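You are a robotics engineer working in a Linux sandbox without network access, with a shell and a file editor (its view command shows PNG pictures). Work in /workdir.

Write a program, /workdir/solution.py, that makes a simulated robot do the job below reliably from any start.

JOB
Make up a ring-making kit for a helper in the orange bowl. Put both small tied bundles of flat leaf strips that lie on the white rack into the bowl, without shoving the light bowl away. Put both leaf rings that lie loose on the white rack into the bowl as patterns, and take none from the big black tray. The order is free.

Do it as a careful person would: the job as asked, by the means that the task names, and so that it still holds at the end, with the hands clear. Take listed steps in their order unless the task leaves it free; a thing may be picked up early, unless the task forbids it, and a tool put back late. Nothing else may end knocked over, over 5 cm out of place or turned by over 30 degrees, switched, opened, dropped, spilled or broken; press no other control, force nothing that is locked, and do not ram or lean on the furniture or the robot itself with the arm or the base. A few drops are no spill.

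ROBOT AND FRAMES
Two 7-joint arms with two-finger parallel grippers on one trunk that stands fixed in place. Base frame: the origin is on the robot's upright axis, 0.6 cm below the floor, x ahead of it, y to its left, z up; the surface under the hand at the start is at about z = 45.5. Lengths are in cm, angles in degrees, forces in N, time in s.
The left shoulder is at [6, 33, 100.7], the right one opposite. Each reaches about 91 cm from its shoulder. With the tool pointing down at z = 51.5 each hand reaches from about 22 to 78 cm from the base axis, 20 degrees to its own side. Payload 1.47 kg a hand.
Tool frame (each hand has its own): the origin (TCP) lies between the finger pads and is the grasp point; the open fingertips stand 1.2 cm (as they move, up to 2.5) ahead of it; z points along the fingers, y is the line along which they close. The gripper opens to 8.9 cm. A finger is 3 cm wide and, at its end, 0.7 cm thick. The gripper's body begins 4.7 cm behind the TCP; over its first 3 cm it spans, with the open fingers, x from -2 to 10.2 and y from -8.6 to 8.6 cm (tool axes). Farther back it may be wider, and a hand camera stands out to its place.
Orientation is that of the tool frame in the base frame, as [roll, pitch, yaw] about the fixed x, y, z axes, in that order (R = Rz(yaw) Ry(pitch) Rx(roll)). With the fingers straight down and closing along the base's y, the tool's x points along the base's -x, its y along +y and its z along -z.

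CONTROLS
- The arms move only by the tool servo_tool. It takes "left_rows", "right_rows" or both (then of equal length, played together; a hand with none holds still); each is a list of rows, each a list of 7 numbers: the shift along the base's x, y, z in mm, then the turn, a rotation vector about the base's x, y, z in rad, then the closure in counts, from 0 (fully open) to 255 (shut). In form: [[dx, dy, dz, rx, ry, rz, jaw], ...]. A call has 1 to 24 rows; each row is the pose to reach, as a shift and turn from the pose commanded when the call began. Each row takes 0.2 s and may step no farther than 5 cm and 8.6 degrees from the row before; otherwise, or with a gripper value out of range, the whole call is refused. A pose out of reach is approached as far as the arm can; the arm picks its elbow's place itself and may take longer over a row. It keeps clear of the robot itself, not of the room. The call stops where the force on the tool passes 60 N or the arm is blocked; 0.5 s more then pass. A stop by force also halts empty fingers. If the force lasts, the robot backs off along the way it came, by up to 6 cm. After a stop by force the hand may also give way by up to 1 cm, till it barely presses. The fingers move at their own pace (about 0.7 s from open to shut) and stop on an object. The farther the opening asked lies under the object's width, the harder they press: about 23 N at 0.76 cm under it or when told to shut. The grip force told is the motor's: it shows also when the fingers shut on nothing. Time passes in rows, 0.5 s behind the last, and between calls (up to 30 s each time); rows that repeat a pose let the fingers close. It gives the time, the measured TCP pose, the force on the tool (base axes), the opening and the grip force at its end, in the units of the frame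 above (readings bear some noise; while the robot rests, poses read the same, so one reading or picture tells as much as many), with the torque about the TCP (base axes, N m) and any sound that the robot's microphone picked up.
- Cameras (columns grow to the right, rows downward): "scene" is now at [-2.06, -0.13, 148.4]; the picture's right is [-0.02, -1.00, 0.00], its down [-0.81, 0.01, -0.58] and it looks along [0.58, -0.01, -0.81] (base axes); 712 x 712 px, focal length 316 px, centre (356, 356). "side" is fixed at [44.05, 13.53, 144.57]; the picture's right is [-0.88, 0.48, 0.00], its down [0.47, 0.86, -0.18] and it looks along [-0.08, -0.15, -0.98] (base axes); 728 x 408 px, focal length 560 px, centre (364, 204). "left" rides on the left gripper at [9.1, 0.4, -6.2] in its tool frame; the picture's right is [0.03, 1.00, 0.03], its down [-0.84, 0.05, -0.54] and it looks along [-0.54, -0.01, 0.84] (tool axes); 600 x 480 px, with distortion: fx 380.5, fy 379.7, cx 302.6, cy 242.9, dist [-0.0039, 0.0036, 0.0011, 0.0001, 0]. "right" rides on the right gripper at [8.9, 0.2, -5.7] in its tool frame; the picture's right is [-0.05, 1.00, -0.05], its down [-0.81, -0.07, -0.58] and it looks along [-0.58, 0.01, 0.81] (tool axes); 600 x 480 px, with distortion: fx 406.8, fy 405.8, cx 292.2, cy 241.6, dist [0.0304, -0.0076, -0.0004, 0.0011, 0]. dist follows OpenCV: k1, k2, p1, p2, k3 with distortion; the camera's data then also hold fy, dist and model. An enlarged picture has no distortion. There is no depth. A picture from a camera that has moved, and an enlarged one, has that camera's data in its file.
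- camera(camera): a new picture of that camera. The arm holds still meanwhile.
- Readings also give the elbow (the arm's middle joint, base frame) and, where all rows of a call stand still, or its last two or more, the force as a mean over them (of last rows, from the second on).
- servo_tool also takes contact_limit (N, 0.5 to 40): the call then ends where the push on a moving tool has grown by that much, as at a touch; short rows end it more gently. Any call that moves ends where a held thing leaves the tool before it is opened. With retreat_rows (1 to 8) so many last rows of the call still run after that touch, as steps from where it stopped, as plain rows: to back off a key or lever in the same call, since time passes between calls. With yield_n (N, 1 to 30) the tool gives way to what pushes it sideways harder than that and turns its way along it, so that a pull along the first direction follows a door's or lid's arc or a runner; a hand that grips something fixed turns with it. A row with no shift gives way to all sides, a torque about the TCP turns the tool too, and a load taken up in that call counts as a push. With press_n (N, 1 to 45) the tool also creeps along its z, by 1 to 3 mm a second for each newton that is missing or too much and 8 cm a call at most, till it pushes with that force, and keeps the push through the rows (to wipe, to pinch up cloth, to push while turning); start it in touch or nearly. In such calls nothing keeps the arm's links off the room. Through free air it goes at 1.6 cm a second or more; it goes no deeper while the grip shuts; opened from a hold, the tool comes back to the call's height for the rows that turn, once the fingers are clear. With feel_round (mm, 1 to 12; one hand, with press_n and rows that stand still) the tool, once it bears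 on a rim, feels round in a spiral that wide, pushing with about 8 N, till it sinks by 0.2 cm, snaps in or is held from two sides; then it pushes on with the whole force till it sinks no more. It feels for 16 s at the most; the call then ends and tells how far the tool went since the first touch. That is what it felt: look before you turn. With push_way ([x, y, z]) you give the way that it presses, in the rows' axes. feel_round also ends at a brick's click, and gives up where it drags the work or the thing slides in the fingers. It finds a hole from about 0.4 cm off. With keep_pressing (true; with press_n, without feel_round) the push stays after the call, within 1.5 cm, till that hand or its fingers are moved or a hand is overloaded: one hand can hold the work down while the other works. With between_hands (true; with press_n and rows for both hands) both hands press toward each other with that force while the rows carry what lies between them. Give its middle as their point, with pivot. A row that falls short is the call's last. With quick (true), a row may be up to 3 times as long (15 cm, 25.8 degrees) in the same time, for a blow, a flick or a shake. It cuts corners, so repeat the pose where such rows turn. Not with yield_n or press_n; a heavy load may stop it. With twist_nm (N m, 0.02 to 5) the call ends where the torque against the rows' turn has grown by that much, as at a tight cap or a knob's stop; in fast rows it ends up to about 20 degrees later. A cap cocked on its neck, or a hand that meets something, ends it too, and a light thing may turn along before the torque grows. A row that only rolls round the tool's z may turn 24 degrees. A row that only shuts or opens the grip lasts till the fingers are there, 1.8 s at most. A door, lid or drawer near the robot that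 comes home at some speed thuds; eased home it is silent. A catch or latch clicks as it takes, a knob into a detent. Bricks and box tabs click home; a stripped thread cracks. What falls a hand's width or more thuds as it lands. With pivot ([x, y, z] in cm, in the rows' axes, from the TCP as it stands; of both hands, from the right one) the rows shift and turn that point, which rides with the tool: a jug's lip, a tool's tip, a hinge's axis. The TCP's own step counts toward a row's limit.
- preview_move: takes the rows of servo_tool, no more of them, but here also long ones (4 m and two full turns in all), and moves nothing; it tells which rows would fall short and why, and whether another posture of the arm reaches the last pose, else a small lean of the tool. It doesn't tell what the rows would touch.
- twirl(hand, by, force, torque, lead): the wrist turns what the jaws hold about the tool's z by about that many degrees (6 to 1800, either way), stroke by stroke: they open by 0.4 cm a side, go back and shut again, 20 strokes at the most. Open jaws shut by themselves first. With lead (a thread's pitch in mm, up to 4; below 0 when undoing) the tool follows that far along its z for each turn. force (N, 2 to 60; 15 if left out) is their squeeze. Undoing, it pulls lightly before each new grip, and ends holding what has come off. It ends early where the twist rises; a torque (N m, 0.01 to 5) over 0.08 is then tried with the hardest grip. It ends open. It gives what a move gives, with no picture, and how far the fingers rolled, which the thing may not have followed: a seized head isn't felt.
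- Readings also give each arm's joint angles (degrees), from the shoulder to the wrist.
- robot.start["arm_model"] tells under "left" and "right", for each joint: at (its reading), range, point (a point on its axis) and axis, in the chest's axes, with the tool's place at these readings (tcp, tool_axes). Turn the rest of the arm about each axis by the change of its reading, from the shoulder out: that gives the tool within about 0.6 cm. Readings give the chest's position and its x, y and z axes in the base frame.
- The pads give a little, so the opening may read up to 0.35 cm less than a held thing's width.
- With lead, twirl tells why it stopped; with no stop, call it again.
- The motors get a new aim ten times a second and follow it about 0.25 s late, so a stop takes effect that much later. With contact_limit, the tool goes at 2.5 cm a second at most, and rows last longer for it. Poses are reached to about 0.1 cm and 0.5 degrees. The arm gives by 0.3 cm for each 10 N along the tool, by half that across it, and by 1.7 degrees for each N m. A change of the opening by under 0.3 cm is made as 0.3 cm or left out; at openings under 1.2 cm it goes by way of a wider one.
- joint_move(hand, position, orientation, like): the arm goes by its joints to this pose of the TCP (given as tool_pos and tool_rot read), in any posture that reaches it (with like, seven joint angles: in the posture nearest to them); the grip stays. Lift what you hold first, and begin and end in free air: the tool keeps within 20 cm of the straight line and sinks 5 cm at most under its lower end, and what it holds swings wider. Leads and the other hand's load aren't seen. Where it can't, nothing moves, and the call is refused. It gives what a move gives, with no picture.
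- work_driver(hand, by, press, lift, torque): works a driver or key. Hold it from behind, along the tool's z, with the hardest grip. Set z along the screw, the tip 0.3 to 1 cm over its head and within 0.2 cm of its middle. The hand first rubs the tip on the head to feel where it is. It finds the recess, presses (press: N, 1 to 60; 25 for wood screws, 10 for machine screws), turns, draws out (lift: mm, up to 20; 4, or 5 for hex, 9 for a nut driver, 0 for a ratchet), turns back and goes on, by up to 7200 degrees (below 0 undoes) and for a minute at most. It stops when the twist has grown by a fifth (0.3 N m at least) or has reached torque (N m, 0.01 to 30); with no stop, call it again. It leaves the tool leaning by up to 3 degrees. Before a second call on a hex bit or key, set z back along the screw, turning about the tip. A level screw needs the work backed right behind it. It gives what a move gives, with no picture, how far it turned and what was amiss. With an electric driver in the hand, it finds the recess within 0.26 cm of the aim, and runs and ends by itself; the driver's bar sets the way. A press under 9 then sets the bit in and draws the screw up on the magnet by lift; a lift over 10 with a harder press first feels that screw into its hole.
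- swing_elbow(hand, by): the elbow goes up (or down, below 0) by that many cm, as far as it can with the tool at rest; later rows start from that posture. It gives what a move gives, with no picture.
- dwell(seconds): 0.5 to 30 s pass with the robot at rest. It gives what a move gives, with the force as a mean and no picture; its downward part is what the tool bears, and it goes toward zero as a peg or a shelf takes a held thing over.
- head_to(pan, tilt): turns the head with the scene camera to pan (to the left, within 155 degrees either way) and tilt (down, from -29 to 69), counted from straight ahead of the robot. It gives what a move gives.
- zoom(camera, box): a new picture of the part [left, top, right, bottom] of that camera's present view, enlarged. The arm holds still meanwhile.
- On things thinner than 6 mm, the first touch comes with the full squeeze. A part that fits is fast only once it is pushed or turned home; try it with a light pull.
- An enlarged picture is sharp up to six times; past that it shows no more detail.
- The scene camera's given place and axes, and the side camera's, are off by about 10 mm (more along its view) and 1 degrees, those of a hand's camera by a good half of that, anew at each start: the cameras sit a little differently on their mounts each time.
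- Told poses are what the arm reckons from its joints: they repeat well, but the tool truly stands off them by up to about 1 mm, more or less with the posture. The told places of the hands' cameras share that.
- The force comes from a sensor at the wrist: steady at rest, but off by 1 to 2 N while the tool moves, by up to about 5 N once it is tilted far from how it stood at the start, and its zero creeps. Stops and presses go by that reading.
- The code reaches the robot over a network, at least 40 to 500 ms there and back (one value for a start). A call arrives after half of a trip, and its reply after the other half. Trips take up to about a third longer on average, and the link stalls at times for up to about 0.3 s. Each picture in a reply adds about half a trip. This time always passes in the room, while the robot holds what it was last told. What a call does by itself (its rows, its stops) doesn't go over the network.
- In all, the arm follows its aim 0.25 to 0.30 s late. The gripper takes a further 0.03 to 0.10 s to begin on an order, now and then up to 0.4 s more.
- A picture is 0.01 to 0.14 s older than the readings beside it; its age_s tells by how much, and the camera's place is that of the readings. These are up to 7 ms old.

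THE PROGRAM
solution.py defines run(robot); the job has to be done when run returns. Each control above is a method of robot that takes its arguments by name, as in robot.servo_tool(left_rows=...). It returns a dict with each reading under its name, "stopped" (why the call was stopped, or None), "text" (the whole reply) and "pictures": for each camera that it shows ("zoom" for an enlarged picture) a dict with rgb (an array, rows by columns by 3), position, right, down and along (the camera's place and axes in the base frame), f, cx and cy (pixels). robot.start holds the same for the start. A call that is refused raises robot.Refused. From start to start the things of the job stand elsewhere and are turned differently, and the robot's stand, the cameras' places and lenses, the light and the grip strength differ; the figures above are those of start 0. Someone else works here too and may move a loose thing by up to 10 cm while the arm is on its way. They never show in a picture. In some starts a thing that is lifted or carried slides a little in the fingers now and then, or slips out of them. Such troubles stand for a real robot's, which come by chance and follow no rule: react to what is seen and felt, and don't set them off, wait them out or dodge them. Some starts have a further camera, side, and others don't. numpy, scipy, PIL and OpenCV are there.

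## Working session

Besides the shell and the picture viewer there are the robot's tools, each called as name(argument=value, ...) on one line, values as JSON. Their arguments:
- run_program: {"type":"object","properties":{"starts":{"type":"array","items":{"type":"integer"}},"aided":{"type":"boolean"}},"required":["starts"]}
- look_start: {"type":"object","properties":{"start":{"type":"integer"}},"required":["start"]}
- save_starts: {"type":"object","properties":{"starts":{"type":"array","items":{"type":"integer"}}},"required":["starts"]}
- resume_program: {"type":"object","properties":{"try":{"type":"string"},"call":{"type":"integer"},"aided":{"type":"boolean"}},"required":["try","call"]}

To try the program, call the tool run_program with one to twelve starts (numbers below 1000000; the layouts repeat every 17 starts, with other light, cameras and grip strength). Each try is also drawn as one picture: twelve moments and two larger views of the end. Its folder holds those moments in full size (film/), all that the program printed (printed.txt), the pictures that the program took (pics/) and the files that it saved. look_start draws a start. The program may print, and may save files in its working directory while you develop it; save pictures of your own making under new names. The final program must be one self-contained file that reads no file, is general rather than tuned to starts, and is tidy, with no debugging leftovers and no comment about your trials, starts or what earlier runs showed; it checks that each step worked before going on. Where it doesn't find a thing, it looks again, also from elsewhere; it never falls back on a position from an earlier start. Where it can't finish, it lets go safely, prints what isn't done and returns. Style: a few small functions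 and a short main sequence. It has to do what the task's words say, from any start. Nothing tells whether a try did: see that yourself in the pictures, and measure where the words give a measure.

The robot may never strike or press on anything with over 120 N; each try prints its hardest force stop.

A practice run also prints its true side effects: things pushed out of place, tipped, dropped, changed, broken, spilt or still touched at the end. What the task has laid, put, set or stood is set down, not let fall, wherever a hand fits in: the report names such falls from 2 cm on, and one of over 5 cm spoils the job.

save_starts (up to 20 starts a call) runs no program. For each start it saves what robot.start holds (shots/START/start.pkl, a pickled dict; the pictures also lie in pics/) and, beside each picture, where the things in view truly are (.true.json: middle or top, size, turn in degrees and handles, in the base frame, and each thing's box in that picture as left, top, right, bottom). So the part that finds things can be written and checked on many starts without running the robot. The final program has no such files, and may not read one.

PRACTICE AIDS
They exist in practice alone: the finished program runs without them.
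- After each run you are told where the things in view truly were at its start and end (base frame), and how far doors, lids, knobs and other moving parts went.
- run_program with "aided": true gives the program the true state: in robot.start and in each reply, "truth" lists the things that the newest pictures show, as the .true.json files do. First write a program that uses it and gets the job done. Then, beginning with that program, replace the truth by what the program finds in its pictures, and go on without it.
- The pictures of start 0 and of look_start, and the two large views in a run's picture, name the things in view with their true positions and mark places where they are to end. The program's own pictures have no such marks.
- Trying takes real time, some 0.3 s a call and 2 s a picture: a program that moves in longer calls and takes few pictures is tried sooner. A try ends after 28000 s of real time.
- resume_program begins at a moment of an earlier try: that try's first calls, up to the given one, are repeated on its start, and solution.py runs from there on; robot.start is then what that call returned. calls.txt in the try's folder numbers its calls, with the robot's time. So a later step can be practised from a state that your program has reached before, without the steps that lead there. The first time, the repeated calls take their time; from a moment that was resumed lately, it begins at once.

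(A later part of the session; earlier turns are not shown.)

run_program(starts=[27,25,21,22,23,30], aided=true)

```text
start 27: the program ran to its end; ended at 178 s after 112 calls; force stops 0; side effects: none; picture: runs/014_start27/film.png
truly, at the start (base frame, cm): fresh strip bundle middle [60.8, 37.1, 45.3], turned 67.0 degrees; orange bowl middle [38.9, 35.6, 47.1], turned -2.0 degrees; fresh strip bundle middle [52.0, 35.4, 45.3], turned 74.0 degrees; leaf ring middle [61.2, 50.9, 45.8], turned 2.0 degrees; leaf ring middle [63.1, 64.3, 45.8], turned -2.0 degrees; leaf strip middle [37.8, 62.0, 55.2], turned -32.0 degrees; leaf strip middle [35.4, 58.7, 52.6], turned -1.0 degrees; leaf strip middle [37.8, 65.3, 55.5], turned 19.0 degrees; leaf strip middle [39.1, 67.4, 54.8], turned -81.0 degrees; leaf strip middle [31.0, 65.6, 55.4], turned 4.0 degrees; leaf strip middle [39.9, 69.5, 55.6], turned -41.0 degrees; leaf strip middle [36.2, 68.6, 55.3], turned -15.0 degrees; leaf strip middle [43.0, 70.1, 55.8], turned -51.0 degrees; leaf strip middle [38.5, 69.0, 55.0], turned 14.0 degrees; leaf strip middle [29.5, 65.5, 55.2], turned 21.0 degrees; leaf strip middle [26.8, 59.7, 52.4], turned 7.0 degrees
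truly, at the end (base frame, cm): fresh strip bundle middle [36.5, 33.7, 49.9], turned 102.0 degrees; orange bowl middle [38.9, 35.6, 47.1], turned -3.0 degrees; fresh strip bundle middle [41.5, 34.9, 49.5], turned 109.0 degrees; leaf ring middle [36.8, 34.3, 46.4], turned 111.0 degrees; leaf ring middle [40.5, 33.3, 46.4], turned -20.0 degrees; leaf strip middle [35.4, 58.7, 52.6], turned -1.0 degrees; leaf strip middle [37.8, 65.3, 55.5], turned 19.0 degrees; leaf strip middle [26.8, 59.7, 52.4], turned 7.0 degrees; big strip bundle middle [33.9, 60.4, 48.4], turned 1.0 degrees; cabbage seedling middle [25.9, 46.5, 50.7], turned -2.0 degrees; leaf strip middle [36.2, 68.6, 55.3], turned -15.0 degrees; cabbage seedling middle [23.6, 46.1, 53.1], turned -2.0 degrees; leaf strip middle [39.9, 69.5, 55.6], turned -41.0 degrees; leaf strip middle [50.0, 54.8, 44.8], turned 96.0 degrees; leaf strip middle [50.3, 53.9, 44.2], turned 90.0 degrees; leaf strip middle [51.7, 52.7, 44.5], turned 98.0 degrees
8] F [0.2, 0.2, -0.2] open 4.75 0.0 
  #98 t160 l [  60.7   37.1   47.  -112.2    3.1   -6.1] err 0.04 [   4   77   -6   90    8    8 -118] F [-1.1, -0.1, 3.6] open 3.31 27.7 
  #99 t162 l [  60.    36.5   54.6 -112.1    2.9   -6. ] err 0.17 [   6   63   -7  103   10   10 -119] F [-0.1, 0.1, -0.9] open 3.31 28.1 
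lifted #100 tcp [60.   36.52 54.45] | ndle [60.1, 36.5, 52.8] yaw 67.0 tilt 0 z [51.5, 54.1]
plan [ 36.2  33.6  52.1 -80.1   2.8   8.3] cost 3.18 strain 0.16 twist 81.0
preview every row is in reach
release [-2.58 -2.23  0.08] [ 99.   0. -14.] toward -96.0 clear [1.27]
  #102 t167 l [ 36.2  33.6  56.8 -80.1   2.8   8.3] err 0.03 [ -27   53   20  150   18  -24 -112] F [0.0, 0.3, -0.6] open 3.31 27.6 
bowl now [38.95 35.61 49.82]
over bowl #103 tcp [36.17 33.53 56.76] | ndle [36.3, 33.2, 55.1] yaw 99.0 tilt 14 z [51.9, 58.3] | bowl [38.9, 35.6, 47.1] yaw -3.0 tilt 0 z [44.0, 50.1] | ndle [41.6, 34.9, 49.5] yaw 110.0 tilt 17 z [46.0, 53.1] | ring [36.9, 34.2, 46.4] yaw 111.0 tilt 0 z [44.7, 48.0] | ring [40.6, 33.3, 46.4] yaw -20.0 tilt 0 z [44.7, 48.0]
  #104 t170 l [ 36.2  33.6  52.1 -80.1   2.8   8.3] err 0.14 [ -26   62   18  143   15  -27 -112] F [-0.1, 0.1, -0.4] open 3.29 27.8 
lowered #105 tcp [36.22 33.65 52.22] | ndle [36.4, 33.3, 50.5] yaw 99.0 tilt 14 z [47.3, 53.8] | bowl [38.9, 35.6, 47.1] yaw -3.0 tilt 0 z [44.0, 50.1] | ndle [41.6, 34.9, 49.5] yaw 110.0 tilt 17 z [46.0, 53.1] | ring [36.9, 34.2, 46.4] yaw 111.0 tilt 0 z [44.7, 48.0] | ring [40.6, 33.3, 46.4] yaw -20.0 tilt 0 z [44.7, 48.0]
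  #106 t171 l [ 36.2  33.6  52.2 -80.    2.7   8.4] err 0.01 [ -26   62   18  143   15  -27 -112] F [0.0, 0.0, -0.1] open 4.15 0.1 
  #107 t173 l [ 35.9  34.2  56.2 -80.    2.7   8.4] err 0.07 [ -27   54   18  150   15  -24 -111] F [-0.1, 0.0, -0.5] open 4.15 0.1 
  #108 t174 l [ 35.4  35.3  64.1 -80.    2.7   8.4] err 0.10 [ -32   33   22  160   15  -13 -108] F [-0.3, -0.1, -0.1] open 4.15 0.0 
  #109 t176 l [  40.4   36.    69.2 -107.7   -3.3   11.3] err 0.12 [ -28   22   18  146    5   22 -123] F [0.1, 0.1, 0.5] open 8.88 0.1 
  #111 t178 l [ 38.6  46.1  66.6 -84.   -2.2  36.9] err 0.08 [ -61   37   23  133   25   38 -146] F [-0.2, -0.1, 0.2] open 8.88 0.0 
bowl now [38.93 35.55 49.82]
in bowl #112 bundle [36.62 33.58 49.75] [102.   0. -14.] score 0.90 err [ 0.12 -0.12 -0.15] yaw 102.0 tilt 13
in bowl #112 bundle [41.43 34.99 49.06] [110.   0. -22.] score 0.90 err [-0.07  0.09 -0.44] yaw 109.0 tilt 17
Both rings and both bundles are in the bowl.

start 25: the program ran to its end; ended at 255 s after 150 calls; force stops 0; side effects: stray ring on the floor; stray ring on the floor; seedling was pushed out of place; seedling was pushed out of place; seedling was pushed out of place; orange bowl was pushed out of place; picture: runs/014_start25/film.png
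truly, at the start (base frame, cm): fresh strip bundle middle [39.3, 0.5, 41.7], turned 180.0 degrees; orange bowl middle [37.9, 21.8, 43.4], turned -75.0 degrees; fresh strip bundle middle [40.9, 8.0, 41.7], turned 9.0 degrees; leaf ring middle [55.0, 0.8, 42.0], turned -97.0 degrees; leaf ring middle [68.8, 3.4, 42.0], turned -87.0 degrees; leaf ring middle [48.2, -17.0, 48.4], turned 11.0 degrees; leaf ring middle [47.5, -23.6, 49.1], turned -155.0 degrees; leaf ring middle [52.3, -11.7, 47.1], turned 179.0 degrees; leaf ring middle [54.3, -22.3, 47.5], turned 175.0 degrees; leaf ring middle [37.4, -18.9, 49.0], turned -133.0 degrees; leaf ring middle [47.8, -12.6, 46.2], turned 72.0 degrees; leaf ring middle [46.0, -19.7, 46.2], turned -140.0 degrees; leaf ring middle [50.7, -14.4, 45.2], turned 28.0 degrees; leaf ring middle [50.4, -19.7, 45.3], turned 16.0 degrees; leaf ring middle [61.3, -21.5, 47.9], turned 0.0 degrees; leaf ring middle [46.2, -16.1, 45.0], turned 37.0 degrees
truly, at the end (base frame, cm): fresh strip bundle middle [39.3, 0.5, 41.7], turned 180.0 degrees; orange bowl middle [25.2, 36.7, 3.6], turned 41.0 degrees; fresh strip bundle middle [31.8, 30.3, 41.7], turned 85.0 degrees; leaf ring middle [-81.7, 66.7, 2.4], turned 19.0 degrees; leaf ring middle [-14.3, 65.5, 2.2], turned -169.0 degrees; leaf strip middle [71.3, 22.1, 51.8], turned -133.0 degrees; leaf strip middle [70.3, 24.7, 51.6], turned -123.0 degrees; leaf strip middle [63.2, 25.8, 51.2], turned -114.0 degrees; leaf strip middle [66.2, 26.0, 51.4], turned -63.0 degrees; leaf strip middle [68.2, 25.2, 50.8], turned -162.0 degrees; leaf strip middle [69.0, 28.1, 51.3], turned -96.0 degrees; leaf strip middle [64.6, 11.7, 41.4], turned -25.0 degrees; leaf strip middle [67.9, 14.5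, 42.0], turned 1.0 degrees; leaf strip middle [71.6, 29.4, 52.5], turned -112.0 degrees; leaf strip middle [69.4, 14.4, 42.2], turned 33.0 degrees; leaf strip middle [77.8, 25.8, 52.0], turned -38.0 degrees
 13 -38] F [0.1, 0.3, 0.6] open 3.33 28.3 
lowered #124 tcp [32.12 27.78 50.4 ] | ndle [31.7, 31.5, 45.2] yaw 83.0 tilt 28 z [40.5, 50.0]
  #125 t221 l [  32.1   27.8   50.4 -105.7  -17.4   -9.6] err 0.02 [  8  60   0 130 -59  13 -39] F [0.2, 0.4, 0.4] open 3.99 0.1 
  #126 t223 l [  33.1   26.8   54.2 -105.7  -17.8   -9.4] err 0.02 [  5  52   4 134 -55  18 -43] F [0.8, 0.2, 0.4] open 3.99 0.0 
  #127 t225 l [  35.3   24.8   62.4 -105.7  -17.8   -9.4] err 0.13 [ -2  37  16 139 -43  30 -52] F [0.4, 0.3, 0.1] open 3.99 0.1 
  #128 t228 l [ 25.4  39.9  64.5 -96.5  12.9  21.6] err 2.36 [-18  44 -28 158 -77 -38 -69] F [0.3, -0.9, 0.6] open 8.88 0.0 stopped in row 7 (left hand): the arm was blocked (arm near the robot's body); the commanded pose is now the measured one
Looking again: stopped in row 7 (left hand): the arm was blocked (arm near the robot's body); the commanded pose is now the measured one
  #129 t229 l [ 39.5  36.2  69.8 -83.5  -1.9  26.8] err 0.09 [  -2   47  -31  124 -114  -52   11] F [-0.6, 0.3, -0.1] open 8.88 0.0 
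  #131 t233 l [  41.1   27.6   70.3 -145.7    2.6   22.5] err 0.09 [  16   52  -27  104 -139  -57   -3] F [-0.1, 0.0, 0.1] open 8.88 0.1 
  #133 t235 l [  40.5   18.2   70.3 -127.3    2.    22.3] err 0.03 [  25   47  -25  112 -127  -49   14] F [-0.6, -0.1, 0.1] open 8.88 0.0 
  #135 t237 l [  41.2    7.4   70.2 -103.     2.5   23.2] err 0.15 [  34   43  -21  116 -111  -40   34] F [-0.6, 0.3, 0.4] open 8.88 0.0 
  #137 t240 l [  51.5   -4.    70.6 -155.5   -7.8   19.9] err 5.53 [  36   85  -30   33 -130  -82   58] F [0.1, 0.2, 0.5] open 8.88 0.0 
  #139 t242 l [  57.     4.6   70.1 -167.9    1.4   24.5] err 9.94 [  35   87  -32   27 -129  -83   59] F [-0.1, 0.1, 0.1] open 8.88 0.1 
  #141 t245 l [  53.    23.7   70.1 -118.    -0.3   24.2] err 0.09 [  10   66  -21   71 -135  -67   34] F [-0.3, -0.3, 0.1] open 8.88 0.2 
  #143 t247 l [ 53.8  32.2  69.4 -81.   -1.1  32.7] err 0.07 [  -5   61  -20   88 -118  -60   38] F [-0.5, -0.8, -0.1] open 8.88 0.0 
  #145 t250 l [ 59.8  20.4  69.3 -72.1   3.3  33.8] err 0.33 [   4   59  -15   89 -107  -47   45] F [-0.7, -0.4, 0.2] open 8.88 0.1 
  #147 t252 l [ 63.5  10.8  69.9 -70.3   6.4  27.3] err 0.12 [  22   64  -23   73 -112  -44   72] F [-0.9, -0.1, 0.5] open 8.88 0.0 
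  #149 t255 l [  64.5    0.5   71.5 -105.3    3.2   12.2] err 6.44 [  23   85  -36   28 -120  -64   93] F [-1.0, -0.1, 0.1] open 8.88 0.0 
bowl now None
Stopping: the bowl is no longer in sight
Not in the bowl: bundle, bundle.

start 21: the program ran to its end; ended at 205 s after 109 calls; force stops 0; side effects: none; picture: runs/014_start21/film.png
truly, at the start (base frame, cm): fresh strip bundle middle [41.5, -8.6, 41.3], turned -4.0 degrees; orange bowl middle [39.5, 11.3, 43.0], turned -106.0 degrees; fresh strip bundle middle [40.4, -2.3, 41.3], turned -9.0 degrees; leaf ring middle [54.6, -9.1, 41.6], turned -106.0 degrees; leaf ring middle [67.9, -11.8, 41.7], turned -93.0 degrees; leaf strip middle [66.6, 23.9, 50.6], turned -89.0 degrees; leaf strip middle [69.8, 21.5, 51.3], turned -114.0 degrees; leaf strip middle [69.4, 19.9, 50.9], turned -70.0 degrees; leaf strip middle [69.4, 18.5, 51.1], turned -87.0 degrees; leaf strip middle [64.0, 22.5, 48.4], turned -84.0 degrees; leaf strip middle [71.3, 22.2, 50.8], turned -30.0 degrees; leaf strip middle [74.6, 24.3, 52.4], turned -4.0 degrees; leaf strip middle [65.0, 30.2, 48.4], turned -72.0 degrees; leaf strip middle [72.2, 30.8, 51.2], turned -155.0 degrees; leaf strip middle [65.4, 29.1, 48.2], turned -63.0 degrees; leaf strip middle [66.0, 11.8, 50.9], turned -124.0 degrees
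truly, at the end (base frame, cm): fresh strip bundle middle [39.3, 13.8, 45.6], turned -21.0 degrees; orange bowl middle [39.6, 11.0, 43.0], turned -106.0 degrees; fresh strip bundle middle [37.7, 9.0, 45.4], turned -11.0 degrees; leaf ring middle [37.0, 10.2, 42.2], turned -178.0 degrees; leaf ring middle [39.4, 13.2, 42.2], turned -12.0 degrees; leaf strip middle [62.9, 14.1, 48.4], turned -91.0 degrees; leaf strip middle [66.0, 11.8, 50.9], turned -124.0 degrees; leaf strip middle [69.0, 11.6, 51.1], turned -72.0 degrees; leaf strip middle [59.1, 0.5, 40.7], turned 5.0 degrees; leaf strip middle [57.1, -1.0, 40.4], turned 8.0 degrees; leaf strip middle [58.2, 0.2, 40.2], turned -1.0 degrees; leaf strip middle [70.9, 10.4, 50.5], turned -172.0 degrees; big strip bundle middle [64.6, 15.6, 44.3], turned -89.0 degrees; leaf strip middle [64.0, 22.5, 48.4], turned -84.0 degrees; leaf strip middle [69.4, 18.5, 51.1], turned -87.0 degrees; leaf strip middle [72.5, 10.9, 50.7], turned -77.0 degrees
105    2    0 -141] F [-0.2, -0.3, 0.0] open 4.72 0.0 
  #95 t184 r [ 41.7  -8.6  43.  176.3   3.2  -0.2] err 0.04 [  39   77   -3  105    2    0 -140] F [0.0, -0.1, 0.1] open 3.31 28.1 
  #96 t186 r [ 41.7  -8.2  50.4 176.3   3.3  -0.2] err 0.11 [  39   63   -3  116    1    3 -139] F [-0.4, -0.3, -0.6] open 3.31 27.8 
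lifted #97 tcp [41.63 -8.16 50.34] | ndle [41.4, -8.2, 48.5] yaw -4.0 tilt 0 z [47.3, 49.8]
plan [ 39.6  13.9  48.  158.9   0.   13.6] cost 4.11 strain 0.0 twist 105.0
preview every row is in reach
release [-0.49  3.09  0.15] [158.   0.  14.] toward 153.0 clear [0.91]
  #99 t190 r [ 39.6  13.9  52.4 158.9   0.   13.6] err 0.09 [  46   73    6   80   14   33 -123] F [0.1, -0.2, -1.0] open 3.31 27.9 
bowl now [39.73 11.08 45.65]
over bowl #100 tcp [39.71 13.92 52.43] | ndle [39.1, 14.2, 50.8] yaw -21.0 tilt 15 z [47.6, 54.0] | bowl [39.7, 11.1, 43.0] yaw -106.0 tilt 0 z [40.0, 45.9] | ndle [37.8, 9.2, 45.4] yaw -12.0 tilt 16 z [42.0, 48.8] | ring [37.0, 10.3, 42.2] yaw -177.0 tilt 0 z [40.7, 43.8] | ring [39.5, 13.3, 42.2] yaw -12.0 tilt 0 z [40.7, 43.8]
  #101 t194 r [ 39.7  13.9  48.  158.9   0.   13.6] err 0.03 [  46   81    6   72   13   32 -122] F [0.5, -0.7, -1.0] open 3.31 27.7 
lowered #102 tcp [39.65 13.88 47.97] | ndle [39.0, 14.2, 46.3] yaw -22.0 tilt 14 z [43.1, 49.4] | bowl [39.7, 11.1, 43.0] yaw -106.0 tilt 0 z [40.0, 45.9] | ndle [37.8, 9.2, 45.4] yaw -12.0 tilt 16 z [42.0, 48.8] | ring [37.0, 10.3, 42.2] yaw -177.0 tilt 0 z [40.7, 43.8] | ring [39.5, 13.3, 42.2] yaw -12.0 tilt 0 z [40.7, 43.8]
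  #103 t196 r [ 39.6  13.9  48.  158.7   0.2  13.7] err 0.02 [  47   81    6   72   12   32 -122] F [0.1, 0.3, -0.1] open 4.1 0.0 
  #104 t198 r [ 40.5  13.6  51.9 158.7   0.3  13.6] err 0.02 [  45   75    6   78   12   34 -122] F [0.2, 0.2, -0.8] open 4.1 0.0 
  #105 t200 r [ 42.4  12.9  60.  158.6   0.2  13.6] err 0.07 [  44   62    5   86   13   38 -122] F [0.4, -0.2, -0.6] open 4.1 0.0 
  #106 t202 r [ 40.1   9.4  65.  159.1  -3.7  11.4] err 0.12 [  41   47    8  107   14   28 -126] F [0.1, -0.1, 0.3] open 8.89 0.0 
  #108 t204 r [ 49.    7.   62.7 141.9   7.3  35. ] err 0.07 [  26   70   10   68   23   64 -122] F [1.1, 0.2, -1.0] open 8.89 0.1 
bowl now [39.68 11.03 45.65]
in bowl #109 bundle [39.45 13.69 44.97] [159.   0.  15.] score 0.91 err [ 0.15 -0.11 -0.63] yaw -21.0 tilt 14
in bowl #109 bundle [37.75  9.02 44.56] [169.   0.  17.] score 0.91 err [ 0.05  0.02 -0.84] yaw -11.0 tilt 16
Both rings and both bundles are in the bowl.

start 22: the program ran to its end; ended at 164 s after 109 calls; force stops 0; side effects: none; picture: runs/014_start22/film.png
truly, at the start (base frame, cm): fresh strip bundle middle [36.6, -8.7, 39.2], turned -5.0 degrees; orange bowl middle [36.2, 13.0, 40.9], turned -80.0 degrees; fresh strip bundle middle [35.9, -0.5, 39.2], turned 176.0 degrees; leaf ring middle [48.3, -5.8, 39.5], turned -81.0 degrees; leaf ring middle [62.9, -6.0, 39.6], turned -92.0 degrees; leaf strip middle [59.7, 16.4, 48.5], turned -121.0 degrees; leaf strip middle [62.6, 16.3, 48.7], turned -69.0 degrees; leaf strip middle [56.6, 18.4, 46.1], turned -88.0 degrees; leaf ring middle [40.6, -23.6, 45.7], turned 5.0 degrees; leaf strip middle [62.6, 23.0, 48.6], turned -84.0 degrees; leaf ring middle [45.1, -18.8, 44.5], turned 173.0 degrees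; leaf strip middle [62.5, 24.3, 48.4], turned -67.0 degrees; leaf strip middle [64.5, 15.3, 48.1], turned -169.0 degrees; leaf strip middle [62.8, 25.9, 48.9], turned -111.0 degrees; leaf strip middle [59.6, 28.0, 48.2], turned -86.0 degrees; leaf strip middle [65.6, 18.0, 48.6], turned -103.0 degrees
truly, at the end (base frame, cm): fresh strip bundle middle [35.6, 16.0, 43.4], turned -18.0 degrees; orange bowl middle [36.2, 13.0, 40.9], turned -80.0 degrees; fresh strip bundle middle [34.1, 10.6, 43.3], turned 177.0 degrees; leaf ring middle [33.8, 12.2, 40.2], turned -96.0 degrees; leaf ring middle [35.4, 15.6, 40.2], turned -43.0 degrees; leaf strip middle [59.7, 16.4, 48.5], turned -121.0 degrees; leaf strip middle [56.6, 18.4, 46.1], turned -88.0 degrees; leaf strip middle [62.6, 16.3, 48.7], turned -69.0 degrees; leaf strip middle [64.5, 15.3, 48.1], turned -169.0 degrees; leaf strip middle [53.7, 5.2, 38.7], turned 8.0 degrees; leaf strip middle [51.9, 3.6, 38.4], turned 11.0 degrees; leaf strip middle [52.8, 4.9, 38.2], turned 2.0 degrees; leaf strip middle [66.5, 14.6, 48.8], turned -129.0 degrees; leaf strip middle [65.9, 15.9, 48.3], turned -74.0 degrees; leaf strip middle [67.2, 12.0, 49.1], turned -139.0 degrees; big strip bundle middle [58.2, 19.9, 42.1], turned -86.0 degrees
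e 0.89 err [ 0.33 -0.11 -0.04] yaw -5.0 tilt 0
  #94 t146 r [ 33.8  -8.   41.8 175.8  12.  -12. ] err 0.08 [  69   81  -17  113  -12   -6 -100] F [0.0, 0.5, 0.2] open 4.88 0.1 
  #95 t148 r [ 33.7  -8.1  41.8 176.1  11.8 -11.9] err 0.01 [  69   81  -17  112  -12   -6 -100] F [-0.2, 0.6, 0.3] open 3.29 27.6 
  #96 t149 r [ 32.3  -6.5  49.  176.1  11.8 -11.9] err 0.03 [  73   67  -18  124  -13   -4 -100] F [0.1, 0.3, 0.1] open 3.31 27.5 
lifted #97 tcp [32.28 -6.44 48.97] | ndle [35.2, -7.0, 46.4] yaw -3.0 tilt 1 z [45.1, 47.7]
plan [ 33.4  16.8  47.5 160.1   0.    2.5] cost 3.07 strain 0.0 twist 99.0
preview every row is in reach
release [-0.42  3.01 -0.06] [157.   0.  14.] toward 157.0 clear [1.62]
  #99 t153 r [ 33.4  16.8  52.  160.1   0.    2.5] err 0.06 [  57   71    4   88   -2   22 -100] F [-0.2, 0.1, 0.0] open 3.24 27.9 
bowl now [36.23 12.99 43.58]
over bowl #100 tcp [33.4  16.82 52.  ] | ndle [35.5, 16.2, 48.7] yaw -19.0 tilt 17 z [45.4, 52.0] | bowl [36.2, 13.0, 40.9] yaw -80.0 tilt 0 z [38.0, 43.7] | ring [33.8, 12.2, 40.2] yaw -96.0 tilt 0 z [38.7, 41.6] | ring [35.4, 15.6, 40.2] yaw -43.0 tilt 0 z [38.7, 41.6]
  #101 t155 r [ 33.5  16.8  47.5 160.1   0.    2.5] err 0.05 [  58   79    2   80    0   22 -101] F [-0.1, 0.3, -0.2] open 3.19 28.1 
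lowered #102 tcp [33.48 16.8  47.51] | ndle [35.6, 16.2, 44.2] yaw -19.0 tilt 17 z [41.0, 47.5] | bowl [36.2, 13.0, 40.9] yaw -80.0 tilt 0 z [38.0, 43.7] | ring [33.8, 12.2, 40.2] yaw -96.0 tilt 0 z [38.7, 41.6] | ring [35.4, 15.6, 40.2] yaw -43.0 tilt 0 z [38.7, 41.6]
  #103 t157 r [ 33.5  16.8  47.5 160.1   0.3   2.4] err 0.01 [  58   79    2   80    0   22 -101] F [-0.1, 0.3, 0.0] open 3.89 0.0 
  #104 t158 r [ 33.7  16.8  51.5 160.1   0.3   2.4] err 0.04 [  58   72    3   86    0   23 -101] F [-0.1, 0.3, 0.4] open 3.89 0.1 
  #105 t160 r [ 34.   16.7  59.5 160.1   0.3   2.4] err 0.04 [  57   58    4   96   -2   27 -100] F [-0.1, 0.0, -0.4] open 3.89 0.0 
  #106 t161 r [ 36.7  11.3  62.9 163.2  -3.9  11.4] err 0.15 [  39   51   14  107    4   25 -119] F [-0.1, 0.2, 0.1] open 8.88 0.0 
  #108 t164 r [ 45.8   9.7  60.6 146.    7.4  34.9] err 0.06 [  25   74   18   67   13   61 -118] F [-0.2, 0.0, 0.0] open 8.88 0.0 
bowl now [36.22 12.97 43.58]
in bowl #109 bundle [35.49 15.98 42.78] [163.   0.  13.] score 0.92 err [-0.11 -0.02 -0.62] yaw -18.0 tilt 16
in bowl #109 bundle [34.06 10.52 42.38] [177.   0.  20.] score 0.71 err [-0.04 -0.08 -0.92] yaw 177.0 tilt 18
Both rings and both bundles are in the bowl.

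start 23: the program ran to its end; ended at 185 s after 109 calls; force stops 0; side effects: none; picture: runs/014_start23/film.png
truly, at the start (base frame, cm): fresh strip bundle middle [35.9, -8.3, 41.8], turned -4.0 degrees; orange bowl middle [35.7, 13.8, 43.5], turned -89.0 degrees; fresh strip bundle middle [37.5, -0.8, 41.8], turned -179.0 degrees; leaf ring middle [49.3, -7.9, 42.1], turned -103.0 degrees; leaf ring middle [62.8, -6.5, 42.2], turned -89.0 degrees; leaf ring middle [52.7, -30.4, 47.9], turned -6.0 degrees; leaf ring middle [44.8, -19.7, 47.1], turned 173.0 degrees; leaf ring middle [52.4, -22.7, 45.7], turned -156.0 degrees; leaf ring middle [63.8, -24.9, 48.3], turned 85.0 degrees; leaf ring middle [48.1, -22.1, 45.6], turned 42.0 degrees; leaf ring middle [51.6, -26.8, 45.8], turned 122.0 degrees; leaf ring middle [56.4, -27.3, 45.9], turned -123.0 degrees; leaf ring middle [51.5, -17.3, 45.1], turned 90.0 degrees; leaf ring middle [40.2, -24.6, 48.4], turned 6.0 degrees; leaf ring middle [45.6, -30.5, 47.5], turned 170.0 degrees; leaf ring middle [62.6, -22.9, 45.4], turned -119.0 degrees
truly, at the end (base frame, cm): fresh strip bundle middle [34.9, 16.4, 46.0], turned -10.0 degrees; orange bowl middle [35.8, 13.8, 43.5], turned -89.0 degrees; fresh strip bundle middle [33.5, 12.0, 45.9], turned 165.0 degrees; leaf ring middle [33.1, 12.8, 42.7], turned -84.0 degrees; leaf ring middle [34.9, 16.2, 42.7], turned -37.0 degrees; leaf strip middle [59.4, 16.6, 51.2], turned -120.0 degrees; leaf strip middle [56.2, 18.6, 48.8], turned -88.0 degrees; leaf strip middle [62.4, 16.5, 51.5], turned -69.0 degrees; leaf strip middle [64.3, 15.5, 50.9], turned -168.0 degrees; leaf strip middle [53.3, 5.0, 41.3], turned 8.0 degrees; leaf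 strip middle [51.5, 3.4, 41.0], turned 11.0 degrees; big strip bundle middle [57.8, 20.2, 44.7], turned -86.0 degrees; leaf strip middle [52.4, 4.7, 40.7], turned 2.0 degrees; leaf strip middle [62.3, 23.3, 51.4], turned -83.0 degrees; leaf strip middle [66.3, 14.8, 51.6], turned -128.0 degrees; leaf strip middle [65.8, 16.1, 51.1], turned -74.0 degrees
4   -7   -5 -116] F [0.4, -0.3, -0.2] open 4.87 0.0 
  #95 t166 r [ 35.8  -7.8  43.9 176.5   8.8  -6. ] err 0.05 [  57   75  -11  114   -7   -4 -116] F [0.0, -0.3, 0.2] open 3.28 23.8 
  #96 t168 r [ 35.1  -6.6  51.2 176.5   8.8  -6. ] err 0.08 [  59   61  -12  125   -9   -1 -115] F [0.1, -0.5, -0.4] open 3.28 24.2 
lifted #97 tcp [35.1  -6.64 51.27] | ndle [35.1, -6.9, 49.1] yaw -3.0 tilt 0 z [47.8, 50.3]
plan [ 34.8  16.6  49.1 174.7   0.    8. ] cost 6.1 strain 0.0 twist 115.0
preview every row is in reach
release [-1.25  2.83  0.14] [173.   0.  14.] toward 158.0 clear [0.62]
  #99 t172 r [ 34.8  16.6  53.5 174.7   0.    8. ] err 0.09 [  51   70    8   84   -1   30 -120] F [0.1, -0.5, -0.3] open 3.28 23.6 
bowl now [35.76 13.82 46.07]
over bowl #100 tcp [34.89 16.62 53.46] | ndle [34.4, 16.7, 51.3] yaw -5.0 tilt 16 z [48.1, 54.6] | bowl [35.7, 13.8, 43.5] yaw -89.0 tilt 0 z [40.5, 46.4] | ndle [33.4, 12.0, 45.9] yaw 165.0 tilt 17 z [42.5, 49.3] | ring [33.1, 12.8, 42.7] yaw -84.0 tilt 0 z [41.2, 44.3] | ring [34.9, 16.1, 42.7] yaw -37.0 tilt 0 z [41.2, 44.3]
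  #101 t175 r [ 34.8  16.6  49.1 174.7   0.    8. ] err 0.18 [  52   78    7   77    0   29 -121] F [-0.3, -0.1, -0.5] open 3.28 23.5 
lowered #102 tcp [34.66 16.59 48.97] | ndle [34.3, 16.7, 46.9] yaw -5.0 tilt 16 z [43.6, 50.2] | bowl [35.7, 13.8, 43.5] yaw -89.0 tilt 0 z [40.5, 46.4] | ndle [33.4, 12.0, 45.9] yaw 165.0 tilt 17 z [42.5, 49.3] | ring [33.1, 12.8, 42.7] yaw -84.0 tilt 0 z [41.2, 44.3] | ring [34.9, 16.1, 42.7] yaw -37.0 tilt 0 z [41.2, 44.3]
  #103 t177 r [ 34.7  16.6  49.  175.    0.1   8.1] err 0.09 [  52   78    7   77    0   29 -121] F [0.2, -0.5, -0.5] open 3.97 0.3 
  #104 t179 r [ 35.3  16.6  53.  174.5   0.1   8. ] err 0.03 [  51   71    7   83    0   30 -120] F [0.1, -0.6, -0.5] open 3.97 0.1 
  #105 t181 r [ 36.4  16.4  61.1 174.4   0.1   8. ] err 0.02 [  49   59    9   90   -1   35 -120] F [0.1, -0.1, -0.4] open 3.97 0.0 
  #106 t182 r [ 36.2  12.3  65.4 164.1  -3.4  11.3] err 0.03 [  42   47   11  107    7   28 -120] F [-0.1, 0.2, -0.1] open 8.87 0.2 
  #108 t185 r [ 45.4  10.5  63.1 146.8   7.1  35.1] err 0.09 [  26   70   16   69   16   63 -120] F [0.5, -0.3, -0.6] open 8.87 0.2 
bowl now [35.78 13.87 46.07]
in bowl #109 bundle [34.95 16.4  45.34] [171.   0.  16.] score 0.92 err [ 0.05 -0.   -0.66] yaw -10.0 tilt 14
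in bowl #109 bundle [33.61 11.98 45.3 ] [344.   0. -22.] score 0.91 err [ 0.11 -0.02 -0.6 ] yaw 165.0 tilt 17
Both rings and both bundles are in the bowl.

start 30: the program ran to its end; ended at 205 s after 111 calls; force stops 0; side effects: none; picture: runs/014_start30/film.png
truly, at the start (base frame, cm): fresh strip bundle middle [30.6, -14.1, 46.0], turned 8.0 degrees; orange bowl middle [34.2, 8.8, 47.9], turned -101.0 degrees; fresh strip bundle middle [38.4, -5.0, 46.0], turned -176.0 degrees; leaf ring middle [50.0, -14.1, 46.4], turned -76.0 degrees; leaf ring middle [63.5, -15.9, 46.4], turned -94.0 degrees; leaf strip middle [66.6, 21.2, 57.1], turned -115.0 degrees; leaf strip middle [66.1, 17.8, 56.8], turned -88.0 degrees; leaf strip middle [66.1, 19.4, 56.6], turned -72.0 degrees; leaf strip middle [63.0, 23.9, 56.3], turned -90.0 degrees; leaf strip middle [71.9, 17.9, 58.3], turned -124.0 degrees; leaf strip middle [68.3, 21.9, 56.5], turned -31.0 degrees; leaf strip middle [72.0, 24.2, 58.4], turned -5.0 degrees; leaf strip middle [62.2, 10.5, 56.6], turned -125.0 degrees; leaf strip middle [65.5, 10.2, 56.9], turned -73.0 degrees; leaf strip middle [72.2, 12.8, 58.1], turned -123.0 degrees; leaf strip middle [69.1, 11.9, 56.8], turned -107.0 degrees
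truly, at the end (base frame, cm): fresh strip bundle middle [33.8, 11.6, 50.7], turned 156.0 degrees; orange bowl middle [34.3, 8.5, 47.9], turned -99.0 degrees; fresh strip bundle middle [32.3, 6.2, 50.6], turned 167.0 degrees; leaf ring middle [31.6, 7.4, 47.0], turned -88.0 degrees; leaf ring middle [33.3, 11.2, 47.1], turned -34.0 degrees; leaf strip middle [58.7, 13.1, 53.8], turned -93.0 degrees; leaf strip middle [62.2, 10.5, 56.6], turned -125.0 degrees; leaf strip middle [65.5, 10.2, 56.9], turned -73.0 degrees; leaf strip middle [53.2, -2.2, 44.8], turned -2.0 degrees; leaf strip middle [67.6, 8.8, 56.2], turned -173.0 degrees; big strip bundle middle [60.7, 14.7, 49.3], turned -91.0 degrees; leaf strip middle [60.2, 22.4, 53.9], turned -85.0 degrees; leaf strip middle [66.1, 17.8, 56.8], turned -88.0 degrees; leaf strip middle [69.3, 9.4, 56.4], turned -79.0 degrees; leaf strip middle [69.8, 7.8, 57.1], turned -133.0 degrees; leaf strip middle [69.1, 11.9, 56.8], turned -107.0 degrees
 [ 61  68 -14 117  65  19 -20] F [-0.7, 0.9, -0.2] open 5.27 0.0 
  #96 t181 r [ 33.2 -13.6  47.8   8.5  -6.  -12. ] err 0.03 [ 61  68 -14 117  65  19 -20] F [-0.5, 0.4, -0.2] open 3.76 27.1 
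  #97 t183 r [ 34.7 -12.5  55.9   8.5  -6.1 -12. ] err 0.06 [ 67  55 -23 126  58  27 -13] F [-0.5, 0.4, -0.2] open 3.76 26.7 
lifted #98 tcp [ 34.78 -12.53  55.85] | ndle [32.2, -13.0, 54.0] yaw 8.0 tilt 0 z [52.6, 55.4]
plan [ 31.6  12.5  53.8 153.9  -5.8   1.9] cost 3.17 strain 0.0 twist 93.0
preview every row is in reach
release [-0.38  3.31 -0.07] [156.   0.  14.] toward 156.0 clear [1.31]
  #100 t190 r [ 31.7  11.4  58.7 147.8  -5.8   1.4] err 0.03 [ 61  53   0 115   9   6 -96] F [-0.8, 0.3, -0.6] open 3.76 26.0 
  #101 t192 r [ 31.6  12.5  58.8 153.9  -5.8   1.9] err 0.06 [  59   53    2  113    6    8 -101] F [-0.7, 0.7, -0.7] open 3.76 26.7 
bowl now [34.41  8.31 50.71]
over bowl #102 tcp [31.52 12.51 58.78] | ndle [33.4, 11.8, 56.4] yaw 155.0 tilt 14 z [52.9, 59.8] | bowl [34.3, 8.4, 47.9] yaw -99.0 tilt 0 z [44.6, 51.1] | ring [31.6, 7.3, 47.0] yaw -88.0 tilt 0 z [45.3, 48.7] | ring [33.6, 11.1, 47.0] yaw -33.0 tilt 0 z [45.3, 48.7]
  #103 t195 r [ 31.7  12.5  53.8 153.9  -5.8   1.9] err 0.06 [  58   62    2  108    5    5 -100] F [-0.2, 0.4, -0.6] open 3.76 27.1 
lowered #104 tcp [31.72 12.43 53.79] | ndle [33.6, 11.7, 51.4] yaw 155.0 tilt 14 z [47.9, 54.8] | bowl [34.3, 8.4, 47.9] yaw -99.0 tilt 0 z [44.6, 51.1] | ring [31.6, 7.3, 47.0] yaw -88.0 tilt 0 z [45.3, 48.7] | ring [33.6, 11.1, 47.0] yaw -33.0 tilt 0 z [45.3, 48.7]
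  #105 t197 r [ 31.7  12.4  53.8 153.9  -5.9   2. ] err 0.00 [  59   62    2  107    5    6 -100] F [-0.5, 0.6, 0.0] open 4.45 0.1 
  #106 t199 r [ 31.7  12.   57.8 153.8  -5.4   1.8] err 0.07 [ 58  55   2 113   5   7 -99] F [-0.3, 0.4, -0.1] open 4.45 0.0 
  #107 t201 r [ 31.5  11.2  65.8 153.8  -5.6   1.8] err 0.07 [  59   40    1  121    6   13 -100] F [-0.2, 0.7, -0.1] open 4.45 0.0 
  #108 t202 r [ 34.9   7.1  70.1 163.   -2.6  11.1] err 0.03 [  38   35   13  120    8   28 -122] F [-0.5, 0.3, -0.3] open 8.84 0.1 
  #110 t205 r [ 44.1   4.8  67.6 148.9   5.6  35.9] err 0.07 [  21   56   16   88   19   60 -127] F [0.0, 0.8, 0.3] open 8.84 0.0 
bowl now [34.31  8.32 50.71]
in bowl #111 bundle [33.81 11.45 49.87] [156.   0.  14.] score 0.91 err [ 0.01 -0.15 -0.83] yaw 156.0 tilt 16
in bowl #111 bundle [32.51  6.09 49.88] [347.   0. -20.] score 0.91 err [ 0.21 -0.11 -0.72] yaw 167.0 tilt 16
Both rings and both bundles are in the bowl.
```

```bash
cd /workdir; sed -n '/^SITE/,$p' runs/014_start25/printed.txt | grep -v "^preview" | cut -c1-330 | sed -n '1,6p;44,125p'
```

```text
SITE left floor 40.38 bowl [37.84 21.72 46.12] 9.02 rim [41.4 -5.9 47.7] 274.0 mount [ 0.23  0.12 -0.35 -0.49  0.42  0.08]
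   ring [68.81  3.18 41.89] [7. 0. 0.] 0.83
   ring [54.99  0.62 41.89] [15.  0.  0.] 0.77
   bundle [39.1   0.33 41.58] [0. 0. 0.] 0.91
   bundle [40.79  7.92 41.58] [10.  0.  0.] 0.85
plan [ 67.8   3.5  44.2 337.    3.   24. ] cost 3.93 strain 2.61 twist -2.0
plan [ 35.   21.1  45.7 -44.7   0.    0. ] cost 1.01 strain 0.16 twist 22.0
release [-2.82 -0.62 -3.2 ] [65.  0.  0.] toward -119.0 clear [1.4]
  #57 t115 l [ 35.   21.1  52.  -44.7   0.    0. ] err 0.07 [ 19  58   5 140  14 -19 -36] F [-0.1, 0.1, 0.3] open 3.0 3.4 
bowl now [37.81 21.75 46.12]
over bowl #58 tcp [34.97 21.14 52.05] | bowl [37.9, 21.8, 43.4] yaw -75.0 tilt 0 z [40.5, 46.3] | ring [35.1, 21.1, 50.1] yaw -56.0 tilt 12 z [48.1, 52.0] | ring [39.0, 19.4, 42.7] yaw -163.0 tilt 0 z [41.2, 44.2]
  #59 t119 l [ 35.   21.2  45.7 -44.7   0.    0. ] err 0.05 [ 18  72   5 130  12 -23 -35] F [-0.1, 0.3, 0.3] open 3.0 2.9 
lowered #60 tcp [35.02 21.1  45.69] | bowl [37.9, 21.8, 43.4] yaw -75.0 tilt 0 z [40.5, 46.3] | ring [35.1, 21.1, 43.7] yaw -56.0 tilt 12 z [41.8, 45.6] | ring [39.0, 19.4, 42.7] yaw -163.0 tilt 0 z [41.2, 44.2]
  #61 t121 l [ 35.   21.1  45.7 -44.7  -0.2   0.3] err 0.02 [ 18  72   5 130  12 -23 -35] F [0.1, 0.3, 0.3] open 4.29 0.0 
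  #62 t123 l [ 35.   21.1  49.7 -44.7  -0.2   0.3] err 0.05 [ 19  64   5 137  12 -21 -35] F [0.0, 0.1, 0.0] open 4.29 0.0 
  #63 t125 l [ 35.   21.2  57.7 -44.8  -0.2   0.3] err 0.06 [ 20  46   5 149  13 -15 -34] F [-0.1, 0.0, 0.3] open 4.29 0.0 
  #64 t129 l [  36.1   26.2   65.  -125.3   10.2   15.7] err 0.11 [-43  39  27 152 -56   0 -90] F [-0.4, -0.4, 0.3] open 8.88 0.1 
  #66 t131 l [  45.1   27.3   63.6 -115.5  -11.5   30.4] err 0.06 [-50  60  45 118 -29  47 -99] F [0.5, 0.1, 0.0] open 8.88 0.1 
bowl now [37.82 21.74 46.12]
in bowl #67 ring [35.4  21.01 42.92] [71.  0.  0.] score 0.88 err [ 0.1  -0.19  0.22] yaw -49.0 tilt 0
in bowl #67 ring [38.72 19.19 42.92] [292.   0.   0.] score 0.88 err [-0.28 -0.21  0.22] yaw -163.0 tilt 0
plan [ 41.1   7.7  43.7 189.7  -6.    6. ] cost 0.78 strain 0.09 twist 134.0
grip clearance [1.12 1.87 2.07 2.67] opening 4.77 shift 0.0
  #69 t137 l [  42.6    6.6   56.6 -170.3   -6.     6. ] err 0.11 [ -3  64  35 110 -63  39 -94] F [0.2, -0.1, 0.3] open 4.8 0.0 
bowl now [37.84 21.84 46.12]
close look #70 bundle [40.9   8.   41.58] [9. 0. 0.] score 0.90 err [ 0.   -0.   -0.12] yaw 9.0 tilt 0
  #71 t139 l [  41.9    7.3   50.2 -170.3   -6.     6. ] err 0.12 [  0  74  30 104 -69  34 -91] F [0.4, 0.4, 0.4] open 4.8 0.1 
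bowl now None
close look #72 bundle [40.79  8.01 41.58] [9. 0. 0.] score 0.88 err [-0.11  0.01 -0.12] yaw 9.0 tilt 0
  #73 t143 l [  41.1    7.8   43.7 -170.3   -6.     6. ] err 1.41 [  3  81  26  98 -71  31 -90] F [0.0, 0.4, 1.0] open 4.8 0.4 stopped in row 2 (left hand): the force on the tool changed by as much as was asked; the commanded pose now lies on the row's line, as far along as the tool got
Looking again: stopped in row 2 (left hand): the force on the tool changed by as much as was asked; the commanded pose now lies on the row's line, as far along as the tool got
  #74 t146 l [  43.5    6.2   64.4 -170.2   -5.8    5.8] err 0.10 [ -8  55  43 115 -56  44 -98] F [0.2, -0.1, 0.4] open 4.8 0.0 
  #75 t150 l [ 38.9  32.2  70.6 -92.7   1.2  19.4] err 0.15 [-74  33  54 154 -30  16 -86] F [-0.3, -0.1, 0.2] open 8.88 0.2 
  #77 t153 l [  40.    22.7   71.  -156.1   -3.5   16.2] err 0.07 [ -50   42   58  136  -43   46 -112] F [0.2, 0.7, 0.5] open 8.88 0.0 
  #79 t156 l [  39.6   13.6   71.2 -135.7   -1.7   14.6] err 0.10 [-37  41  55 137 -41  34 -85] F [-0.6, 0.3, 0.0] open 8.88 0.0 
  #81 t159 l [  40.1    3.2   71.2 -109.2    2.7   14.8] err 0.15 [-14  38  43 135 -40  15 -49] F [-0.3, 0.1, 0.2] open 8.88 0.0 
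  #83 t162 l [  49.7   -7.8   71.6 -150.4  -12.4   13.1] err 0.12 [ 13  68  46  70 -36  74 -91] F [0.3, 0.0, 0.5] open 8.88 0.0 
  #85 t165 l [  55.4    0.5   70.6 -168.6   -5.5   20.1] err 0.19 [   2   72   50   67  -38   78 -120] F [0.2, 0.6, 0.3] open 8.88 0.2 
  #87 t169 l [  52.    19.3   71.  -124.9   -2.1   16.3] err 0.14 [-37  50  50 115 -35  44 -92] F [-0.2, 0.2, 0.5] open 8.88 0.1 
  #89 t172 l [ 52.9  28.3  70.  -87.4   3.3  25.3] err 0.07 [-56  49  48 129 -27  20 -81] F [-0.5, -0.3, 0.3] open 8.88 0.1 
  #91 t174 l [ 58.7  16.6  70.  -77.7   8.7  26.7] err 0.13 [-28  49  36 122 -24   3 -60] F [-0.8, -0.5, 0.0] open 8.88 0.1 
  #93 t176 l [ 62.2   6.9  70.7 -75.2  11.3  20.2] err 0.09 [  1  47  21 109 -20   7 -44] F [-0.5, -1.1, 0.0] open 8.88 0.0 
  #95 t180 l [  63.2   -3.9   72.6 -109.7    2.6    4.4] err 0.14 [ 14  61  27  72 -25  50 -66] F [-0.2, 0.2, 0.4] open 8.88 0.0 
bowl now [37.86 21.75 46.12]
   (weak ring [24.1 41.7 42.2] [-5. 90.  0.] 0.52 )
   (weak ring [71.5 14.  42.2] [65. 90.  0.] 0.45 )
SITE left floor 40.38 bowl [37.86 21.75 46.12] 9.02 rim [41.4 -5.9 47.7] 274.0 mount [ 0.23  0.12 -0.35 -0.49  0.42  0.08]
   ring [35.44 21.01 42.92] [71.  0.  0.] 0.88
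   ring [38.76 19.2  42.92] [292.   0.   0.] 0.88
   bundle [39.12  0.35 41.58] [1. 0. 0.] 0.91
   bundle [38.3  10.93 41.58] [9. 0. 0.] 0.78
plan [ 32.4   9.4  44.3 189.3 -12.  -36. ] cost 10.65 strain 0.06 twist 129.0
plan [32.   9.3 44.3  9.3 12.  42. ] cost 10.81 strain 0.59 twist -52.0
plan [32.8  9.3 44.4  9.3 15.  30. ] cost 12.96 strain 0.58 twist -51.0
plan [ 32.7   9.   44.6 189.3 -18.  -30. ] cost 13.32 strain 0.06 twist 129.0
plan [32.1  9.5 44.1  9.3  9.  42. ] cost 14.04 strain 0.59 twist -51.0
plan [31.7  8.9 44.5  9.3 18.  42. ] cost 16.37 strain 0.61 twist -52.0
plan [ 32.3   9.2  44.4 189.3 -15.  -36. ] cost 17.08 strain 0.05 twist 129.0
plan [32.7  9.  44.6  9.3 18.  30. ] cost 17.27 strain 0.58 twist -51.0
plan [ 33.1   9.1  44.6 189.3 -18.  -24. ] cost 17.41 strain 0.06 twist 129.0
grip clearance [0.28 1.17 2.08 3.62] opening 5.12 shift -4.0
  #106 t191 l [  28.5    4.6   55.9 -170.7  -18.   -24. ] err 0.07 [ 49  53  11 124 -77  39 -43] F [0.1, -0.3, 0.3] open 5.07 0.1 
bowl now [37.95 22.07 46.12]
close look #107 bundle [38.76 11.14 41.58] [9. 0. 0.] score 0.85 err [ 0.36  0.14 -0.12] yaw 9.0 tilt 0
  #108 t193 l [  31.3    7.1   50.2 -170.7  -18.   -24. ] err 0.03 [ 48  63   6 117 -85  35 -39] F [0.4, -0.3, 0.2] open 5.07 0.0 
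bowl now None
close look #109 bundle [38.8  11.11 41.58] [9. 0. 0.] score 0.82 err [ 0.4   0.11 -0.12] yaw 9.0 tilt 0
  #110 t197 l [  33.6    9.3   44.6 -170.7  -18.   -24. ] err 0.06 [ 47  73   2 108 -90  32 -36] F [0.4, -0.2, 0.2] open 5.07 0.0 
  #111 t199 l [  33.6    9.3   44.6 -170.6  -18.   -24.3] err 0.01 [ 47  73   2 108 -90  32 -36] F [0.2, -0.2, 0.2] open 3.39 27.8 
  #112 t201 l [  30.6    6.4   51.9 -170.6  -18.   -24.2] err 0.01 [ 48  60   7 119 -83  36 -40] F [-0.1, -0.2, -0.7] open 3.33 28.3 
lifted #113 tcp [30.62  6.36 51.94] | ndle [34.8, 8.5, 47.3] yaw 17.0 tilt 20 z [43.5, 51.2]
plan [  32.5   18.8   50.4 -138.2  -17.5   -9.4] cost 2.03 strain 0.0 twist 110.0
release [-3.02  0.68 -0.22] [ 46.   0. -14.] toward -119.0 clear [2.74]
  #115 t205 l [  32.5   18.8   55.2 -138.2  -17.5   -9.4] err 0.05 [ 20  50   7 132 -65  23 -49] F [0.4, 0.2, -0.2] open 3.33 27.3 
bowl now [29.73 34.53 46.12]
over bowl #116 tcp [32.55 18.79 55.24] | ndle [33.8, 22.1, 49.6] yaw 54.0 tilt 34 z [44.2, 55.0]
plan [  32.1   27.8   50.4 -105.6  -17.5   -9.4] cost 3.09 strain 0.0 twist 94.0
release [ 2.28 -2.09 -0.22] [ 79.   0. -14.] toward -96.0 clear [0.99]
  #118 t210 l [  32.1   27.8   55.2 -105.6  -17.5   -9.4] err 0.04 [  5  50   3 137 -55  17 -44] F [0.5, 0.1, -0.4] open 3.33 27.8  thud, thud, thud
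bowl now None
  #120 t213 l [  36.3   23.8   71.2 -105.7  -17.9   -9.3] err 0.11 [ -8  21  27 142 -28  41 -64] F [0.6, 0.1, -0.7] open 3.33 28.1 
bowl now None
  #122 t216 l [  32.1   27.8   56.2 -105.6  -17.5   -9.4] err 0.10 [  5  47   4 138 -56  18 -43] F [0.2, 0.2, -0.6] open 3.33 27.8 
over bowl #122 tcp [32.14 27.93 56.19] | ndle [35.5, 27.2, 65.6] yaw 87.0 tilt 34 z [60.2, 71.0]
  #123 t219 l [  32.1   27.8   50.4 -105.6  -17.5   -9.4] err 0.06 [  9  60  -1 130 -59  13 -38] F [0.1, 0.3, 0.6] open 3.33 28.3 
lowered #124 tcp [32.12 27.78 50.4 ] | ndle [31.7, 31.5, 45.2] yaw 83.0 tilt 28 z [40.5, 50.0]
  #125 t221 l [  32.1   27.8   50.4 -105.7  -17.4   -9.6] err 0.02 [  8  60   0 130 -59  13 -39] F [0.2, 0.4, 0.4] open 3.99 0.1 
  #126 t223 l [  33.1   26.8   54.2 -105.7  -17.8   -9.4] err 0.02 [  5  52   4 134 -55  18 -43] F [0.8, 0.2, 0.4] open 3.99 0.0 
```

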